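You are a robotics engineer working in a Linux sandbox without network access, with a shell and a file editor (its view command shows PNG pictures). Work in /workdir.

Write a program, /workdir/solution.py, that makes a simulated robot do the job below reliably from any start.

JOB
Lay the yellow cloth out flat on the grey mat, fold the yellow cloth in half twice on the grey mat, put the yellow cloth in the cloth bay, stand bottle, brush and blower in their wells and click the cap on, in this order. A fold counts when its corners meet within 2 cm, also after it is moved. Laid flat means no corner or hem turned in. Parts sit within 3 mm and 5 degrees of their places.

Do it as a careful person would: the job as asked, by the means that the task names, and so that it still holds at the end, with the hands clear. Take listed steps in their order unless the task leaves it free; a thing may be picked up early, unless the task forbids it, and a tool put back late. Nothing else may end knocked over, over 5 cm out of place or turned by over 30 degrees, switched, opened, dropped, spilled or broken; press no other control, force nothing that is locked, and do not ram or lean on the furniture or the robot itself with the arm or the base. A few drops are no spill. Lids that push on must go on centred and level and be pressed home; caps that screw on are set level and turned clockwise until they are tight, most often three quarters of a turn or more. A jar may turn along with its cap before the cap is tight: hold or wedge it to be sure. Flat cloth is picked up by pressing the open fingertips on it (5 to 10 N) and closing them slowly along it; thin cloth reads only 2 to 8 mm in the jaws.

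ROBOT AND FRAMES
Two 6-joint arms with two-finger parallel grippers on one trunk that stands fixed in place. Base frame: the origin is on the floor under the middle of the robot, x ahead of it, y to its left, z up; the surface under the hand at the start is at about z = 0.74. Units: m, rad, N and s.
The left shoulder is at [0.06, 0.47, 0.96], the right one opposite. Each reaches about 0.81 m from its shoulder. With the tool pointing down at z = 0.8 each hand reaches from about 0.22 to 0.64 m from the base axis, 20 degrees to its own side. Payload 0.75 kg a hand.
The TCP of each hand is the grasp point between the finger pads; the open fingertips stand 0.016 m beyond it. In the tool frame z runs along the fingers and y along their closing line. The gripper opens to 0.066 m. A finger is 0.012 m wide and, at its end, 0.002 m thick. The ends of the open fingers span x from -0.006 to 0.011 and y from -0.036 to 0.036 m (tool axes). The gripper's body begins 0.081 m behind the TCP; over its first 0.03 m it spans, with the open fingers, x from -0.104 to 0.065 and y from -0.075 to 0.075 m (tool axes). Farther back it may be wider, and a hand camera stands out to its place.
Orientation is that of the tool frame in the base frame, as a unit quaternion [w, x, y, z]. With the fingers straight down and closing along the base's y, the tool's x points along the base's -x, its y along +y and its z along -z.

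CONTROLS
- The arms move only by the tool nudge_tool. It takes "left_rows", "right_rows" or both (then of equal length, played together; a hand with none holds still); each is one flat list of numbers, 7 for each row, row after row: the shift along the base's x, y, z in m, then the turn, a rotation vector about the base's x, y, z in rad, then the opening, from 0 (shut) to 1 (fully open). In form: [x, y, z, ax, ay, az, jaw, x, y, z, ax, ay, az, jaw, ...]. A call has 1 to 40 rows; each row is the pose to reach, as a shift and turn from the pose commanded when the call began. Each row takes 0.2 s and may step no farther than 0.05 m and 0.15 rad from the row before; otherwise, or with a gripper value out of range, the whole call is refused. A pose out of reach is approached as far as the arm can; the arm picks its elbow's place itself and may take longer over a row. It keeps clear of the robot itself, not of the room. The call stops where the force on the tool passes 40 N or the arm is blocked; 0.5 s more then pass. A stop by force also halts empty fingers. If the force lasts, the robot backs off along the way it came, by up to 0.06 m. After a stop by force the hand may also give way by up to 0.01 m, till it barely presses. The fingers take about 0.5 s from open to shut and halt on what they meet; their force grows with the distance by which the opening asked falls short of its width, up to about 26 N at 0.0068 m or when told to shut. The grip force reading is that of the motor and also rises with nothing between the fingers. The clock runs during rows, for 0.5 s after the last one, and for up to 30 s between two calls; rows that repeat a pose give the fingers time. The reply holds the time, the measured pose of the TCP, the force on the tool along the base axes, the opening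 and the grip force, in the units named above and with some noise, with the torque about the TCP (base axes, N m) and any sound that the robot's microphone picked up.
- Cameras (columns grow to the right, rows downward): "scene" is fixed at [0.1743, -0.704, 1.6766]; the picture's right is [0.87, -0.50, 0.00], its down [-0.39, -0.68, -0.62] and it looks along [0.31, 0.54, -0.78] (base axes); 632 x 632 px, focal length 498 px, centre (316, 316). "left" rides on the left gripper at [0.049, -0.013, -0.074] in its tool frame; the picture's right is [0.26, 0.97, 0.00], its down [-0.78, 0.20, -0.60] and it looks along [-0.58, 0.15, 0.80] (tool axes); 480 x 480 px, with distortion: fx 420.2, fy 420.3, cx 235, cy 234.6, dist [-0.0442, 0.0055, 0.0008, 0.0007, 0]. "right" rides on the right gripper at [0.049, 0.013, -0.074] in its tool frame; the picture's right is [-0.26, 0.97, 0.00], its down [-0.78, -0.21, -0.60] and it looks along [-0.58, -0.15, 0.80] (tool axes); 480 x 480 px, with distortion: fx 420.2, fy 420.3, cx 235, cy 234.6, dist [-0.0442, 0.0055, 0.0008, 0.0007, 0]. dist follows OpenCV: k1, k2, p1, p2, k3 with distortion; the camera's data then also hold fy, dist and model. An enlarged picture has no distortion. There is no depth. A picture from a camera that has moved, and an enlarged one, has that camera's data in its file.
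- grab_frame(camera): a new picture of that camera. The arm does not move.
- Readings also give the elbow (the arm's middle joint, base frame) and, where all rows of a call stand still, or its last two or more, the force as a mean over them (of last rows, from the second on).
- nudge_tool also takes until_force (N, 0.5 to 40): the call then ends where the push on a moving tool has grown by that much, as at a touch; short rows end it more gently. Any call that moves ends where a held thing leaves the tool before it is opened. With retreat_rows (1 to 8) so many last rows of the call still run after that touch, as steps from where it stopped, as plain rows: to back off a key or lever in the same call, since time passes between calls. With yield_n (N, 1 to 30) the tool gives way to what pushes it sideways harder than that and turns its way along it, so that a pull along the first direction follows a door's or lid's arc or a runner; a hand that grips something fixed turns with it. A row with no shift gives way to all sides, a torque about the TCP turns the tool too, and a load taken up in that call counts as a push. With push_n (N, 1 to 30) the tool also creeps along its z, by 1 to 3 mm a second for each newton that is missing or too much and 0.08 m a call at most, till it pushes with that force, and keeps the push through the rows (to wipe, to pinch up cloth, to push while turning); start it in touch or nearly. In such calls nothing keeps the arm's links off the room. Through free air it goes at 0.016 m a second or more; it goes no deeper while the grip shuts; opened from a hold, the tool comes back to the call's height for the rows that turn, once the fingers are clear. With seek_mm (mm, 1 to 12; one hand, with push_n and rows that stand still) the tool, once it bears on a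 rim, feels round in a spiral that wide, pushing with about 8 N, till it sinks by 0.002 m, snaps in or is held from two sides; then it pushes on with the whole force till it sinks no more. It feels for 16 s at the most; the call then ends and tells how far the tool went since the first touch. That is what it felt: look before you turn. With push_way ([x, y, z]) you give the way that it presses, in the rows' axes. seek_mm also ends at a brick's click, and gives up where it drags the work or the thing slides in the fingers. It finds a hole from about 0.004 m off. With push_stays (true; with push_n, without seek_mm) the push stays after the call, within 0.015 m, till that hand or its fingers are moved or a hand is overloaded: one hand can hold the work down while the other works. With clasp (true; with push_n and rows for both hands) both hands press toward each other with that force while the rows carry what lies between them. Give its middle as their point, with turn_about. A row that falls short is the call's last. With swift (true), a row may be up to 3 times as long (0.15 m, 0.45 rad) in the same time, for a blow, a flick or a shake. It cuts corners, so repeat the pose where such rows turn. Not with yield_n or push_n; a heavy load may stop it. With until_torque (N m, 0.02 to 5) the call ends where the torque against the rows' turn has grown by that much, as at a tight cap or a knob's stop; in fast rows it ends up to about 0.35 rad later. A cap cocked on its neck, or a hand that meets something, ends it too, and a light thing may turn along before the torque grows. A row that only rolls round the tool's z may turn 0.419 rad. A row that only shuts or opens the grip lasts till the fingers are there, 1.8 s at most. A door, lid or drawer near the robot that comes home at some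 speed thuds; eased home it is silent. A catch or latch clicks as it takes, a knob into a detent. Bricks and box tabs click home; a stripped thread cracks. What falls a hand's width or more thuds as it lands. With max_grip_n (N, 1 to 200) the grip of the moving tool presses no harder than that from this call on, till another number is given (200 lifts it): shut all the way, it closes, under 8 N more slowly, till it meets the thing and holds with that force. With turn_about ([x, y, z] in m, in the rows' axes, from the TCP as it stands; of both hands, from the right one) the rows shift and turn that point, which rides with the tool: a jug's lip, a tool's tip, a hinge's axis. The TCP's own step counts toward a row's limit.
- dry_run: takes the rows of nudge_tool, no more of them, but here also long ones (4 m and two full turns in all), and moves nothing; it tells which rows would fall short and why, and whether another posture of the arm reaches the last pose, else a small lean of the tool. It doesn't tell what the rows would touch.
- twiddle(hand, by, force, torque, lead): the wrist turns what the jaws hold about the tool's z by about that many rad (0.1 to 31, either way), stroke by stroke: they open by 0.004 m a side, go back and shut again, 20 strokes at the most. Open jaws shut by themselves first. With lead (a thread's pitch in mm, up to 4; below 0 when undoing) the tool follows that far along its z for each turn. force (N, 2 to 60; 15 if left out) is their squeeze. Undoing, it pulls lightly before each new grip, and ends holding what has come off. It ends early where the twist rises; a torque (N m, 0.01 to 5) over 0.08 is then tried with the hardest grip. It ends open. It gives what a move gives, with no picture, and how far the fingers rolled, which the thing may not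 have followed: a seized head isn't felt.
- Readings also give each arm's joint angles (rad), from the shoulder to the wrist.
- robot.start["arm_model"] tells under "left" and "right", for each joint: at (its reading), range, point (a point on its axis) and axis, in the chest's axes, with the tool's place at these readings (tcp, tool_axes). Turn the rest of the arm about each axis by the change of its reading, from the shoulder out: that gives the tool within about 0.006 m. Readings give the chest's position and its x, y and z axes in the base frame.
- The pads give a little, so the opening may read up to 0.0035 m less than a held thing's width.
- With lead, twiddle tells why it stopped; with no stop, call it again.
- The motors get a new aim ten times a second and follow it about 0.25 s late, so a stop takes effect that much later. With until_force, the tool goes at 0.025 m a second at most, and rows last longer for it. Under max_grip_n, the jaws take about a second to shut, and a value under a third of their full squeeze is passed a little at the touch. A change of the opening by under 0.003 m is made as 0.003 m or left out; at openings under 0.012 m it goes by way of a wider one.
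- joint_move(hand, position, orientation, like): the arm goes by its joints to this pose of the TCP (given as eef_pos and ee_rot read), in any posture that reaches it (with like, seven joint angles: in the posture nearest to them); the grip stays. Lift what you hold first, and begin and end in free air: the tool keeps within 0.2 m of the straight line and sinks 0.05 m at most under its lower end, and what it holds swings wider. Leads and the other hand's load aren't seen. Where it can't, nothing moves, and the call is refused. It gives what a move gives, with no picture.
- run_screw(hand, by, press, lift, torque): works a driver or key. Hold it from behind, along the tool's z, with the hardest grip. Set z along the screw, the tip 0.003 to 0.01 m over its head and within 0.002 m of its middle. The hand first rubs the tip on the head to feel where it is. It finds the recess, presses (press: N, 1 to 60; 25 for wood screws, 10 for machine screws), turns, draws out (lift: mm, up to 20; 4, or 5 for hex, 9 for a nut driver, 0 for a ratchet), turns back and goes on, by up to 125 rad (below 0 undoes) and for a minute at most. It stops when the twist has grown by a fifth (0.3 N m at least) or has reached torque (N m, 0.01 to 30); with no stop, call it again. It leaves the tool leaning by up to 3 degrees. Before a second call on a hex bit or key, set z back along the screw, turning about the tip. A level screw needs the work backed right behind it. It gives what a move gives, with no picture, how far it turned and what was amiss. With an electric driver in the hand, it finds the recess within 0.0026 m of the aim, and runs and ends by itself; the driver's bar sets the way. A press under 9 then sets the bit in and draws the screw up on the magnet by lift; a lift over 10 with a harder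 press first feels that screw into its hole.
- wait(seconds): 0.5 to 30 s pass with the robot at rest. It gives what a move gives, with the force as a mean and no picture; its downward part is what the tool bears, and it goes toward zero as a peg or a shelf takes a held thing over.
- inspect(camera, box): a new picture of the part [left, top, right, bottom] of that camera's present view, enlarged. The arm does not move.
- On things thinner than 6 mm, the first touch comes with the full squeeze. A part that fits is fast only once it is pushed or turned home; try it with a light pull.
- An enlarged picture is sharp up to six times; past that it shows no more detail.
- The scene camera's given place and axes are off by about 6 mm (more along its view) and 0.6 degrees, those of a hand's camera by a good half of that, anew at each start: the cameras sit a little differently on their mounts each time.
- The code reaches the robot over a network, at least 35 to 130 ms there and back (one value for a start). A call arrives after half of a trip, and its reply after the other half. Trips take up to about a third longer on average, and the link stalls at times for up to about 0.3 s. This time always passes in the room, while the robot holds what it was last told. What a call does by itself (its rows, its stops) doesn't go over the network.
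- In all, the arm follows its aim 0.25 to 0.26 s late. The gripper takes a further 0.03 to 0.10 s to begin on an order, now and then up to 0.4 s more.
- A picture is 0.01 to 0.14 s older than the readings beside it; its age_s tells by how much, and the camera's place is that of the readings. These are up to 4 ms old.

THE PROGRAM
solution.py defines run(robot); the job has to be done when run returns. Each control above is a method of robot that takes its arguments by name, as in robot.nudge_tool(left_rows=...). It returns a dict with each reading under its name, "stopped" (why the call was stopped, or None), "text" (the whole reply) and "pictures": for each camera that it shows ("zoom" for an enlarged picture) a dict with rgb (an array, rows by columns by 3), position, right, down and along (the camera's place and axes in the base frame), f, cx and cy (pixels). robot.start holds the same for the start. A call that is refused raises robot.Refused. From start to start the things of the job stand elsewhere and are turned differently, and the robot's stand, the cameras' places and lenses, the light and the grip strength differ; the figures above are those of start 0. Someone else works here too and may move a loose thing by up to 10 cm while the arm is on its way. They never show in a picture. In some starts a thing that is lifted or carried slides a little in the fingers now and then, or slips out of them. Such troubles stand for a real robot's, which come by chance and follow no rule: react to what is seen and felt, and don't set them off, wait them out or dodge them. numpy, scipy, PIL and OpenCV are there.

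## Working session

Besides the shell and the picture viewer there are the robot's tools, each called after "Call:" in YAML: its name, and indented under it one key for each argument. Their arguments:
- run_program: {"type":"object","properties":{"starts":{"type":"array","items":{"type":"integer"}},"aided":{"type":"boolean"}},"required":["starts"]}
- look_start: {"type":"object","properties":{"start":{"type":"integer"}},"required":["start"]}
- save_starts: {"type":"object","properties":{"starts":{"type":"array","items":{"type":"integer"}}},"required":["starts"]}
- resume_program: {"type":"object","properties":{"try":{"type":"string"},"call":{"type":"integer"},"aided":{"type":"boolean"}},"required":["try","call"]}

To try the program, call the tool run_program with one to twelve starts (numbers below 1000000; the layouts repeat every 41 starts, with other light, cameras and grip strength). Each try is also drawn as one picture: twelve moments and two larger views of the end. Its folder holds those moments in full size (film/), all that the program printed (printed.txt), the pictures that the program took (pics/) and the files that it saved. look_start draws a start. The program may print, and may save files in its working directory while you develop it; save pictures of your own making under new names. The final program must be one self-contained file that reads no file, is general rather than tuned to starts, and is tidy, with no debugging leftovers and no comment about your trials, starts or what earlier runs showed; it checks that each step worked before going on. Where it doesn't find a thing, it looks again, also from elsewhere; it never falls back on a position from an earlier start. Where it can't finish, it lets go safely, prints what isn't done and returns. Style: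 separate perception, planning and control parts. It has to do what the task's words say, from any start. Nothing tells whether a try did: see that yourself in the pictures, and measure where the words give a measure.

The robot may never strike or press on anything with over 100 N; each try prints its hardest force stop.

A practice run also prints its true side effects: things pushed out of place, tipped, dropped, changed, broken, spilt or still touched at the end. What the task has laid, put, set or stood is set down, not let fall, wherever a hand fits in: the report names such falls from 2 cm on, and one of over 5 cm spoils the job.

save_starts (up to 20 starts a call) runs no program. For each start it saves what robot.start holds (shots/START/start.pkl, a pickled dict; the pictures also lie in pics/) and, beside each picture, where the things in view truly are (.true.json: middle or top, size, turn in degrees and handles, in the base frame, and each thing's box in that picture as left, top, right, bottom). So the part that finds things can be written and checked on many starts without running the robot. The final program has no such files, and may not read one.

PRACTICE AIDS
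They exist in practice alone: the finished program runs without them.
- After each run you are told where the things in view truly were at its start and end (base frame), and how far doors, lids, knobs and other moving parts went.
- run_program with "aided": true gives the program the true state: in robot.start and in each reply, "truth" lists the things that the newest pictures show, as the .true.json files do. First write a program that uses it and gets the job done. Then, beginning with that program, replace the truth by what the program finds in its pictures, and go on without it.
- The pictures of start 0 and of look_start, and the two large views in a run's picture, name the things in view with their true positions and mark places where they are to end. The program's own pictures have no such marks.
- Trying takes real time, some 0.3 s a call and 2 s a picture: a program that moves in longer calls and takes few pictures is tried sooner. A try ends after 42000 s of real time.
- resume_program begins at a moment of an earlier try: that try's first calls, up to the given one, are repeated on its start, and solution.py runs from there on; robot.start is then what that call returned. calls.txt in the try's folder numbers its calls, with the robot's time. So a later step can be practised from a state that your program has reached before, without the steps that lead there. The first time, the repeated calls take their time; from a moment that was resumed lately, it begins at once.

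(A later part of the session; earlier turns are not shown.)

```bash
cd /workdir; wc -l src/*.py; cat src/n_cloth.py
```

```text
    57 src/a_head.py
   187 src/b_kin.py
   458 src/c_calib.py
   220 src/d_cloth.py
   353 src/e_parts.py
   155 src/k_plan.py
   432 src/l_plan_cloth.py
   111 src/l_plan_parts.py
   234 src/m_control.py
   525 src/n_cloth.py
   279 src/o_parts.py
    52 src/p_survey.py
    95 src/q_job.py
  3158 total
# ======================================================================================================
# Control: the cloth
# ======================================================================================================
class ClothWork:
    """Spreads, folds and stows the cloth."""

    def __init__(self, rig):
        self.rig, self.room, self.calibration = rig, rig.room, rig.calibration
        self.middle = self.calibration.mat([0.0, 0.3, TABLE])  # where the cloth is looked for first
        self.worn, self.opposite = [], False  # where corners were last let go, and whether they were opposite ones
        self.turned = False  # whether the last lay turned the cloth over, which leaves the held hem folded on top
        self.missed = LEVEL  # where a close look last failed to show a tip
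        self.views = []  # each hand's last picture for an outline
        self.held = {}  # by hand: the bearing that the held tip points to, from the bearing that the hand faces

    # ------------------------------------------------------------------------------------------ looking
    def outline(self, hands=HANDS, distance=0.46, z=TABLE + 0.002):
        """The cloth's outline, from as many pictures as it takes to see all round it."""
        rig, views = self.rig, []
        elsewhere = [self.calibration.mat([x, y, TABLE]) for x, y in ((0, 0), (0, 0.35), (0, -0.3), (0, 0.6), (0.25, 0.35))]
        targets = {hand: self.middle - 0.03 * unit(at_height(self.middle - SHOULDER[hand], 0)) for hand in hands}
        for tries in range(8):
            views += rig.sight(targets, distance, swing=0.4 * (tries % 3 - 1) * (tries > 1))
            outline = Outline(views, self.calibration, z)
            if not outline.found and not elsewhere:
                break
            wanted = [elsewhere.pop(0)] if not outline.found else [
                gap for gap in outline.gaps() if all(norm(gap - rig.tip(hand)) > 0.12 for hand in self.held)]
            if outline.found:
                self.middle, self.views = outline.centre, list({view.camera: view for view in views}.values())
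                if not wanted or tries >= 3:
                    return outline
            targets = {min(hands, key=lambda hand: norm(point - SHOULDER[hand])): point for point in wanted[::-1]}
        raise Failed("the cloth is not to be seen")

    def close_look(self, hand, z=TABLE + 0.004):
        return Outline([self.rig.look(hand)], self.calibration, z)

    def turned_in(self, square):
        """The places of the corners that an enlarged picture shows cut short."""
        rig, places, self.angles = self.rig, set(), []
        for view, place in product(self.views + [rig.look("scene")], (0, 16, 32, 48)):
            corner = square.rim[place]
            if square.lack[place] < 0.02 and top_view(view, circle(*corner[:2], 0.012, TABLE, 6), self.calibration.arm)[1].all():
                angle = Outline([rig.magnify(view, corner)], self.calibration, detail=corner).bluntness(corner)
                self.angles.append((place, view.camera, angle))
                if angle is not None and angle > (2.27 if view.camera == "scene" else 2.53):
                    places.add(place)
        return sorted(places)

    # ------------------------------------------------------------------------------------------ holding
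    def holds(self):
        return {hand: Hold.of(hand, self.rig.tool(hand)) for hand in self.held}

    def grips(self, hand):
        return 0.0006 < self.rig.opening[hand] < 0.012

    def approach(self, holds, jaws=None):
        """Bring the hands over their holds, open unless `jaws` says otherwise; an idle hand gets out of the way."""
        goals = {hand: self.rig.arm(hand).joints(hover_over(hold)) for hand, hold in holds.items()}
        goals.update({hand: resting_joints(self.room, hand) for hand in HANDS if hand not in holds and hand not in self.held})
        self.rig.travel(goals, hold=1, jaws=jaws or {hand: 1.0 for hand in holds})

    def touch(self, holds, jaws, push):
        """From the hover, set the fingertips down and press."""
        rig = self.rig
        rig.glide({hand: [hold.pose.shifted(0.016 * UP)] for hand, hold in holds.items()}, 0.08, jaws=jaws)
        rig.settle({hand: hold.pose.shifted(0.013 * UP) for hand, hold in holds.items()}, 0.002, 2)
        rig.glide({hand: [hold.pose.shifted(0.002 * UP)] for hand, hold in holds.items()}, 0.05)
        rig.grip(jaws, 3, push_n=push, push_way=[0, 0, -1])

    def pinch(self, holds, jaws, push=6.0, rows=4):
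        """Press the fingertips down and close them over so many rows."""
        rig = self.rig
        self.touch(holds, jaws, push)
        for _ in range(2):
            closing = {hand: [(1e-4 * (k % 2) * UP, LEVEL, max(0, rig.jaw[hand] * (1 - (k + 1) / rows))) for k in range(rows + 2)]
                       for hand in holds}
            if not rig.send(closing):
                break
        self.held.update({hand: 0.0 for hand in holds})

    def slide_jaws(self, stays, jaw, rows, still=1, rise=0.0, lean=0.0, **options):
        """Open or shut the jaws while one finger keeps its place: the one on the side `stays`, by hand.

        Meanwhile that finger rises by `rise`, and the hand leans towards it by `lean`."""
        rig, tracks, jaws = self.rig, {}, {}
        times = np.minimum(1, np.arange(1, rows + still + 1) / rows)
        for hand, way in stays.items():
            start, first = Hold.of(hand, rig.tool(hand)), max(rig.jaw[hand], rig.opening[hand] / JAW_SPAN)
            side = np.sign(start.pose.r[:, 1] @ way)
            pivot = start.tip + side * max(first * JAW_SPAN, 0.003) / 2 * start.pose.r[:, 1]
            tracks[hand], jaws[hand] = [], first + times * (jaw - first)
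            for t, opening in zip(times, jaws[hand] * JAW_SPAN):
                hold = start.at(start.tip, start.lean + lean * t ** 2 * way)
                hold = hold.at(pivot + t ** 2 * rise * UP - side * max(opening, 0.003) / 2 * hold.pose.r[:, 1])
                tracks[hand].append(rig.arm(hand).joints(hold.pose, rig.joints[hand]))
            if any(q is None for q in tracks[hand]):
                return rig.grip({hand: jaw for hand in stays}, rows, **options)
        return rig.play({hand: np.array(track) for hand, track in tracks.items()}, jaws, **options)

    def pinch_tips(self, tips, turn=0.0):
        """Pinch tips of the cloth, after a close look at each; a pinch that comes up empty is tried wider."""
        rig = self.rig
        joints = rig.joints if self.held else None
        plans = {hand: plan_tip_pinch(self.room, hand, tip, turn, joints) for hand, tip in tips.items()}
        if None in plans.values():
            raise Failed("a corner is out of reach")
        holds = {hand: plan[0] for hand, plan in plans.items()}
        self.approach(holds)
        for hand, tip in tips.items():
            close = Outline([rig.look(hand)], self.calibration)
            near = [other for other in (close.tips if close.found else []) if norm(other.point - tip.point) < 0.025]
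            if near:
                shift = min(near, key=lambda other: norm(other.point - tip.point) - 0.01 * other.score).point - tip.point
                moved = holds[hand].at(holds[hand].tip + shift)
                holds[hand] = moved if rig.arm(hand).joints(moved.pose) is not None else holds[hand]
            elif (not close.found or norm(close.points - tip.point).min() > 0.035) and norm(tip.point - self.missed) > 0.02:
                self.missed = tip.point
                raise Failed("the corner is no longer there")
        self.pinch(holds, {hand: tip.opening / JAW_SPAN for hand, tip in tips.items()})
        again = {hand: hold.at(hold.tip - 0.011 * tips[hand].out) for hand, hold in holds.items() if not self.grips(hand)}
        if again:
            rig.withdraw(again, 0.02)
            self.pinch(again, {hand: tips[hand].opening / JAW_SPAN + 0.12 for hand in again}, 8.0)
        if not all(self.grips(hand) for hand in holds):
            raise Failed("a pinch came up empty")
        self.held.update({hand: bearing(tip.out) - holds[hand].facing for hand, tip in tips.items()})

    def carry(self, stages, speed=0.14):
        """Move the holding hands through stages; fails if the cloth leaves one of them."""
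        rig = self.rig
        poses = plan_carry(self.room, rig.joints, stages)
        for _ in range(3):
            stopped = rig.glide(poses, speed)
            if not all(self.grips(hand) for hand in poses):
                raise Failed("the cloth slipped out")
            if not stopped:
                return
            reached = np.sum([[rig.tool(hand).gap(pose)[0] for pose in way] for hand, way in poses.items()], 0).argmin()
            poses = {hand: way[min(reached + 1, len(way) - 1):] for hand, way in poses.items()}
        raise Failed("the hands were stopped: " + stopped)

    def lay(self, ends, way, length, travel, trail, fullness=1.6, speed=0.11):
        """Lift the cloth clear, and lay it along `way` until the hands are at `ends`."""
        for less in np.arange(0, 0.12, 0.015):
            stages = lay_stages(ends, way, length, travel - less, trail, fullness)
            if can_hold(self.room, stages[0]):
                break
        rising = blend(self.holds(), stages[0], 0.15)
        self.carry([{hand: hold.at(at_height(hold.tip, stages[0][hand].tip[2])) for hand, hold in rising.items()}, stages[0]])
        self.rig.wait(0.8)
        self.carry(stages[1:], speed)

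    def release(self, jaw, away=None):
        """Open the holding hands, each moving `away` meanwhile, and draw them back along their fingers."""
        rig, hands = self.rig, list(self.held)
        self.held = {}
        if away:
            rig.shift({hand: [away[hand]] for hand in hands}, 0.03, {hand: jaw for hand in hands})
        else:
            rig.grip({hand: jaw for hand in hands}, 2)
        rig.withdraw(hands)

    def put_down(self):
        """After a failure: lower what is still held to the table, and let go."""
        empty = {hand: self.held.pop(hand) for hand in list(self.held) if not self.grips(hand)}
        if empty:
            self.rig.grip({hand: 0.5 for hand in empty})
            self.rig.withdraw(empty)
        if len(self.held) == 1:
            self.rig.rest(*(hand for hand in HANDS if hand not in self.held))
        holds = self.holds()
        if holds:
            middle = np.mean([hold.tip for hold in holds.values()], 0)
            height = middle[2] - TABLE
            goal = np.array([self.calibration.mat.p[0] - 0.08, 0.0 if len(holds) == 2 else -0.1 * SIDE[next(iter(holds))], 0.0])
            shift = at_height(goal - middle, 0) * min(1.0, height / 0.1) if height > 0.03 else LEVEL
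            self.carry([{hand: hold.at(at_height(hold.tip + shift, TABLE + 0.012)) for hand, hold in holds.items()}])
            self.worn = [self.rig.tip(hand) for hand in holds]
            self.release(0.6)

    # ---------------------------------------------------------------------------------------- spreading
    def span(self):
        return norm(self.rig.tip("left") - self.rig.tip("right"))

    def corner_holds(self, middle, way, span, height):
        """Holds for two corners that lead the cloth along `way`, each hand turned as its corner would have it."""
        holds = {}
        for hand, hold in self.holds().items():
            tip = at_height(middle - SIDE[hand] * span / 2 * LEFTWARD, TABLE + height)
            facing = hold.facing + wrap(bearing(way - SIDE[hand] * LEFTWARD) - hold.facing - self.held[hand])
            home = bearing(tip - SHOULDER[hand])
            holds[hand] = Hold(tip, np.clip(facing, home - 2.2, home + 2.2))
        return holds

    def take_from_heap(self, outline):
        """Draw the likeliest corner out to the right, and take the end of the hem that trails from it as well."""
        rig, mat = self.rig, self.calibration.mat
        hand, tip = first_corner(self.room, outline, self.worn)
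        self.pinch_tips({hand: tip})
        place = np.array([mat.p[0] - 0.07, -0.03, TABLE])
        if hand == "left":
            self.drag("left", place + 0.012 * UP, 0.1)
            self.release(0.6)
            self.middle = place + 0.12 * LEFTWARD
            self.pinch_tips({"right": self.outline(["left"], 0.4).tip_near(place - 0.02 * LEFTWARD)})
        for hang in (True,) if self.worn else (False, True):
            self.drag("right", place - (0.17 if hang else 0.07) * LEFTWARD + 0.07 * UP, 0.07, 0.5 * LEFTWARD, hang)
            self.middle = at_height(rig.tip("right") + 0.17 * LEFTWARD, TABLE)
            outline = self.outline(["left"], 0.42)
            tip = second_corner(self.room, outline, rig.tip("right"), rig.joints, hang)
            if tip is not None:
                self.pinch_tips({"left": tip})
                return outline
        raise Failed("no second corner is in reach")

    def drag(self, hand, goal, lift, lean=LEVEL, hang=False):
        """Lift a held tip and draw it to the goal, where it points to the right. With `hang`, the cloth first hangs from it."""
        hold = self.holds()[hand]
        home = bearing(goal - SHOULDER[hand])
        end = Hold(goal, np.clip(hold.facing + wrap(-np.pi / 2 - hold.facing - self.held[hand]), home - 1.9, home + 1.9), lean)
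        if hang:
            self.lay({hand: end}, -LEFTWARD, 0.29, 0.36, 0.0, speed=0.16)
        else:
            ways = [hold.towards(end, t) for t in (0.25, 0.7)]
            self.carry([{hand: way.at(at_height(way.tip, TABLE + lift))} for way in ways] + [{hand: end}])

    def stretch(self, middle, way):
        """Draw the two held corners apart until the cloth between them is taut. Gives their distance."""
        self.carry([self.corner_holds(middle, way, max(0.2, min(self.span(), 0.27)), 0.1)])
        for _ in range(10):
            before = self.span()
            self.rig.grip({"left": 0.0}, 10, push_n=3, push_way=[0, 1, 0])
            if not all(self.grips(hand) for hand in HANDS):
                raise Failed("the cloth slipped out")
            if self.span() < before + 0.006 or self.span() > 0.35:
                break
        return self.span()

    def spread_once(self, outline, square):
        """Take two corners, let the cloth hang from them, and lay it down again, with each face up in turn.

        What is turned under comes on top when the cloth is turned over, and there it unrolls as it trails."""
        if square is not None:
            candidates = side_candidates(outline, square, self.worn, self.turned)
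        elif self.opposite:
            candidates = apex_candidates(outline, self.worn)
< truncated lines 264-299 >
...r hand in strokes}
        self.approach(firsts, shut)
        self.touch(firsts, shut, 5.0)
        for _ in range(3):
            rig.glide({hand: [last.at(at_height(last.tip, rig.tip(hand)[2])).pose] for hand, (_, last) in strokes.items()},
                      0.05, push_n=5.0, push_way=[0, 0, -1])
            if all(norm((rig.tip(hand) - last.tip)[:2]) < 0.002 for hand, (_, last) in strokes.items()):
                break
        rig.glide({hand: [rig.tool(hand).shifted(0.015 * UP), hover_over(last)] for hand, (_, last) in strokes.items()}, 0.1)

    def draw(self, outline, square, middle):
        """Draw the cloth over the mat. That pulls out its pleats, and unrolls what is turned under at its trailing end."""
        self.stroke(plan_drag(self.room, outline, square, middle))
        self.worn, self.middle = [point + middle - square.pose.p for point in self.worn], middle

    def unskew(self, outline, square, skew):
        self.stroke(plan_unskew(self.room, outline, square, skew))

    def on_mat(self, points):
        return np.abs(self.calibration.mat.inv()(points)[:, :2]).max() < MAT_HALF + 0.003

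    def spread(self, deadline):
        """Lay the cloth and tidy it, again and again, until it is flat on the mat. Gives its outline."""
        draws, unskews, way, laid_skew, curled, trailed = 0, 0, 1, None, 0, {}
        while self.rig.clock < deadline:
            outline = self.outline()
            trusted = -unit(np.mean(self.worn, 0) - outline.centre) if self.worn and not draws else way * AHEAD
            square = Square(outline, trusted) if outline.area > 0.62 * CLOTH_SIDE ** 2 else None
            square = square if square is not None and square.support > 0.3 else None
            faults = square.faults(0.008 + 0.0007 * draws) if square else []
            curls = self.turned_in(square) if square and square.support > 0.6 and not self.turned and curled < 2 else []
            faults += curls
            stuck = square is not None and any(square.lack[place] > max(0.0125, 0.8 * lack) for place, lack in trailed.items())
            trailed = {}
            try:
                if (square is None or self.turned or square.support < 0.42 or curls and draws >= 2 or stuck
                        or faults and square.lack.max() > (0.07, 0.05, 0.035, 0.02, 0)[min(draws, 4)]):
                    draws, unskews, way, laid_skew, curled = 0, 0, 1, None, curled + bool(curls and draws)
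                    self.spread_once(outline, square)
                    continue
                laid_skew = square.skew if laid_skew is None else laid_skew
                excess = square.skew + np.clip(0.8 * laid_skew, -0.0175, 0.0175)  # some of the skew comes back in folding
                if faults or (not draws and square.lack.max() > 0.006) or (draws < 6 and not self.on_mat(outline.points)):
                    worst = square.rim[max(faults, key=lambda place: square.lack[place])] if faults and draws else LEVEL
                    goals = {way: draw_goal(self.room, square, way, 0.01 + 2 * square.lack.max()) for way in (1, -1)}
                    way = 1 if worst[0] < square.pose.p[0] else -1
                    way = way if way * (goals[way] - square.pose.p)[0] > 0.012 else -way
                    draws += 1
                    self.draw(outline, square, goals[way])
                    trailed = {place: square.lack[place] for place in ((0, 48) if way > 0 else (16, 32)) if place in faults}
                elif abs(excess) > 0.016 and unskews < 2:
                    unskews += 1
                    self.unskew(outline, square, excess + 0.019 * np.sign(excess))
                else:
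                    return outline
            except Failed as trouble:
                print("spreading:", trouble)
                self.put_down()
        raise Failed("the cloth does not lie flat")

    # ------------------------------------------------------------------------------------------ folding
    def fold_first(self, outline):
        """Pinch the cloth at the middles of its left and right edges, lift it, turn it, and lay both halves down together.

        The strip then points at the robot, with its fold on the right."""
        sheet = Sheet(outline)
        near_right, far_right, far_left, near_left = sheet.corners
        edges = {"left": (near_left + far_left) / 2, "right": (near_right + far_right) / 2}
        drift = {"left": 0.001, "right": 0.0055}  # of a pinch, ahead
        points = {hand: edge + SIDE[hand] * 0.011 * sheet.across - drift[hand] * sheet.ahead for hand, edge in edges.items()}
        holds = plan_fold_pinches(self.room, points, np.pi / 2)
        self.approach(holds)
        offsets = [self.close_look(hand).offset(edge, -SIDE[hand] * sheet.across) for hand, edge in edges.items()]
        if any(offset is None or abs(offset) > 0.008 for offset in offsets):
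            raise Failed("the cloth is no longer there")
        self.pinch(holds, {hand: 0.55 for hand in HANDS})
        self.rig.shift({hand: [0.012 * UP] for hand in HANDS}, 0.02)
        if not all(self.grips(hand) for hand in holds):
            raise Failed("a pinch came up empty")
        crease, turn = strip_place(self.room), wrap(np.pi - bearing(points["left"] - points["right"]))
        ends = {hand: Hold(crease + SIDE[hand] * self.span() / 2 * AHEAD + 0.008 * UP, hold.facing + turn) for hand, hold in holds.items()}
        self.lay(ends, -LEFTWARD, 0.142, 0.175, 0.45, 1.8)
        self.release(0.2, {hand: -0.004 * LEFTWARD for hand in HANDS})
        self.middle = crease + 0.065 * LEFTWARD

    def scoop(self, hand, scoop, skim):
        """From the hover, feel for the mat, skim over it in under the edge, and shut the upper finger on the cloth."""
        rig, floor = self.rig, 0.0
        rig.glide({hand: [scoop.pose(-0.016, 0.012)]}, 0.08)
        for _ in range(2):
            aim = floor - 0.003
            rig.glide({hand: [scoop.pose(-0.016, aim)]}, 0.04)
            floor = rig.tip(hand)[2] - scoop.pose(0, 0)(TIP)[2]
            if floor > aim + 0.0015:
                break
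        for depth in (-0.013, scoop.depth / 2, scoop.depth):
            rig.glide({hand: [scoop.pose(depth, floor + skim + 0.25 * max(0, depth - 0.008))]}, 0.03)
        if self.slide_jaws({hand: -scoop.inward}, 0.0, 4, still=2, rise=0.003):
            rig.grip({hand: 0.0}, 2)
        self.held[hand] = 0.0

    def clamp_corner(self, strip):
        """Clamp both layers of the strip's open near corner with the left hand. Gives the scoop.

        They lie too flat for that, so the right hand first gathers them into an arch."""
        rig, way, across, corner = self.rig, strip.ahead, strip.across, strip.corners[3]
        spare = np.clip(2 * (strip.sides[3] - STRIP_WIDTH), 0, 0.012)  # how far one layer may lie short of the other
        for look in (True, False):
            scoop = plan_scoop(self.room, "left", corner + 0.029 * way, -across, way, 0.03 + spare, 0.014 + spare)
            helper = Hold(scoop.edge - (0.027 + scoop.depth) * across, bearing(across), 0.45 * across)
            if look:
                rig.travel({"left": rig.arm("left").joints(scoop.hover), "right": rig.arm("right").joints(hover_over(helper))},
                           hold=1, jaws={"left": scoop.opening / JAW_SPAN, "right": 1.0})
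                corner = self.close_look("right").corner(corner, -way, across)
                if corner is None:
                    raise Failed("the cloth is no longer there")
        self.touch({"right": helper}, {"right": 0.76}, 6.0)
        rig.grip({"right": 0.545}, 3)
        self.scoop("left", scoop, 0.001)
        rig.shift({"right": [0.006 * UP]}, 0.03)
        rig.grip({"right": 1.0})
        rig.withdraw(["right"])
        if not self.grips("left"):
            raise Failed("a clamp came up empty")
        return scoop

    def fold_second(self, outline):
        """Turn the strip's near end over on to its far end, with a clamp on each side."""
        rig, strip = self.rig, Sheet(outline)
        way, across = strip.ahead, strip.across
        left = self.clamp_corner(strip)
        right = Scoop(strip.corners[0] + 0.024 * way, across, way, 0.036, 0.03, slant=0.0)
        self.pinch_edge("right", right.edge, across, right.opening / JAW_SPAN)
        rig.glide({"left": [rig.tool("left").shifted(0.008 * UP + 0.004 * across)],
                   "right": [plan_lean_over(self.room, "right", rig.tip("right") + 0.012 * UP - 0.002 * across, right)]}, 0.06)
        overhang = 0.025 * way + (0.01 + left.depth / 2) * across  # of the held corners beyond the left fingertips, in the end
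        back, flips = plan_flips(self.room, rig.joints, {"left": left, "right": right}, strip.corners[2] - 0.008 * way - overhang)
        if back:
            rig.shift({hand: [-back * way] for hand in HANDS}, 0.05)
        rig.glide({hand: poses[:13] for hand, poses in flips.items()}, 0.1)
        rig.glide({hand: [pose.shifted(0.005 * (UP - way)) for pose in poses[13:]] for hand, poses in flips.items()}, 0.06)
        self.meet_corner({hand: poses[-1] for hand, poses in flips.items()}, overhang, strip)
        if not all(self.grips(hand) for hand in HANDS):
            raise Failed("the cloth slipped out")
        self.let_out(left, right)
        self.middle = strip.centre + CLOTH_SIDE / 4 * way

    def meet_corner(self, poses, overhang, strip):
        """Shift both hands from about these poses, until the left one is seen to hold its corners over the far ones."""
        rig, planned, shift = self.rig, poses["left"](TIP), LEVEL
        for step in range(4):
            corner = far_corner(rig.look("left"), rig.tip("left") + overhang, strip.ahead, strip.across)
            miss = -0.015 * strip.ahead if corner is None else at_height(corner - overhang - rig.tip("left"), 0)
            if step and norm(miss) < 0.003:
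                break
            wanted = at_height(rig.tip("left") + miss - planned, 0)
            wanted *= min(1.0, 0.04 / (norm(wanted) + 1e-9))
            shift = next((by for by in np.linspace(wanted, shift, 4) if all(
                straight_path(rig.arm(hand), rig.joints[hand], [pose.shifted(by)]) is not None for hand, pose in poses.items())), shift)
            rig.glide({hand: [pose.shifted(shift)] for hand, pose in poses.items()}, 0.04, hold=1)

    def let_out(self, left, right):
        """Let the folded side go first, then the corners."""
        self.slip_out("right", right, 0.022)
        self.slip_out("left", left, 0.004)
        self.rig.shift({hand: [0.028 * UP + share * left.inward for share in (0, -0.01, -0.02)] for hand in HANDS}, 0.06)
        self.rig.withdraw(HANDS, 0.03)

    def slip_out(self, hand, scoop, rise):
        """Open a clamp a little, and draw it out sideways."""
        del self.held[hand]
        self.slide_jaws({hand: -scoop.inward}, 0.25, 3)
        self.rig.shift({hand: [rise * UP - (scoop.depth + 0.016) * unit(at_height(self.rig.tool(hand).r[:, 2], 0))]}, 0.04)

    def pinch_edge(self, hand, edge, inward, jaw):
        """Press one fingertip on the cloth and keep it there, while the other pushes the edge against it."""
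        rig = self.rig
        for push in (6.0, 5.0, 7.0):
            self.approach({hand: plan_edge_pinch(self.room, hand, edge, inward, jaw * JAW_SPAN)})
            offset = self.close_look(hand, z=TABLE + 0.008).offset(edge, -inward, 0.012)
            if offset is None:
                raise Failed("the cloth is no longer there")
            self.touch({hand: plan_edge_pinch(self.room, hand, edge - offset * inward, inward, jaw * JAW_SPAN)}, {hand: jaw}, push)
            self.slide_jaws({hand: inward}, 0.0, 7, still=2, lean=0.2)
            if self.grips(hand):
                self.held[hand] = 0.0
                return
            rig.shift({hand: [0.006 * UP]}, 0.03, {hand: max(0.3, rig.opening[hand] / JAW_SPAN)})
            rig.withdraw([hand], 0.04)
        raise Failed("a pinch came up empty")

    # ------------------------------------------------------------------------------------------ stowing
    def clamp_square(self, square):
        """Clamp all layers of the folded cloth at its closed corner, while the left hand holds it down if it can."""
        rig, corner, inward = self.rig, square.corners[0], unit(square.ahead + square.across)
        points = [corner + across * square.across + ahead * square.ahead for ahead in (0.075, 0.05, 0.025) for across in (0.11, 0.13)]
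        pin = plan_pin(self.room, "left", points, -0.3 * square.across)
        aside = rig.arm("left").joints(hover_over(pin)) if pin else resting_joints(self.room, "left")
        for look in (True, False):
            scoop = plan_scoop(self.room, "right", corner, inward, np.cross(inward, UP), 0.048, 0.034)
            if look:
                rig.travel({"right": rig.arm("right").joints(scoop.hover), "left": aside},
                           hold=1, jaws={"right": scoop.opening / JAW_SPAN, "left": 0.0})
                seen = self.close_look("right").corner(corner, -square.ahead, -square.across)
                if seen is None:
                    raise Failed("the cloth is no longer there")
                corner = (corner + seen) / 2 if norm(seen - corner) < 0.012 else seen
        if pin:
            self.touch({"left": pin}, {"left": 0.0}, 5.0)
        for skim in (0.001, -0.001, -0.002):
            if "right" in self.held:
                self.slip_out("right", scoop, 0.0)
                rig.glide({"right": [scoop.hover]}, 0.06, jaws={"right": scoop.opening / JAW_SPAN})
            self.scoop("right", scoop, skim)
            if 0.0028 < rig.opening["right"] < 0.011:  # the thickness of four layers
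                break
        if pin:
            rig.withdraw(["left"], 0.08)
        if not self.grips("right"):
            raise Failed("a clamp came up empty")

    def stow(self, outline):
        """Take the folded cloth by its closed corner, and draw it over the case's wall into the bay."""
        self.clamp_square(Sheet(outline))
        self.carry(stow_stages(self.room, self.holds()["right"]), 0.08)
        self.release(0.35, {"right": 0.004 * UP - 0.006 * unit(self.holds()["right"].lean)})
        self.middle = self.room.case([0, 0, TABLE])

    def take_back(self, outline):
        """Lift cloth that has come to lie badly on the case, and lay it on the mat."""
        case = self.room.case
        point = case(at_height(np.clip(case.inv()(outline.centre), -0.06, 0.06), BAY_FLOOR + 0.002))
        plan = plan_pinch(self.room, "right", point, 0.0, 1.6)
        if plan is None:
            raise Failed("the cloth is out of reach")
        self.approach({"right": plan[0]})
        self.pinch({"right": plan[0]}, {"right": 0.7})
        if not self.grips("right"):
            raise Failed("a pinch came up empty")
        self.drag("right", cloth_place(self.room, -1) + 0.012 * UP - 0.06 * LEFTWARD, 0.0, hang=True)
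        self.release(0.6)
        self.middle = cloth_place(self.room, -1)
```

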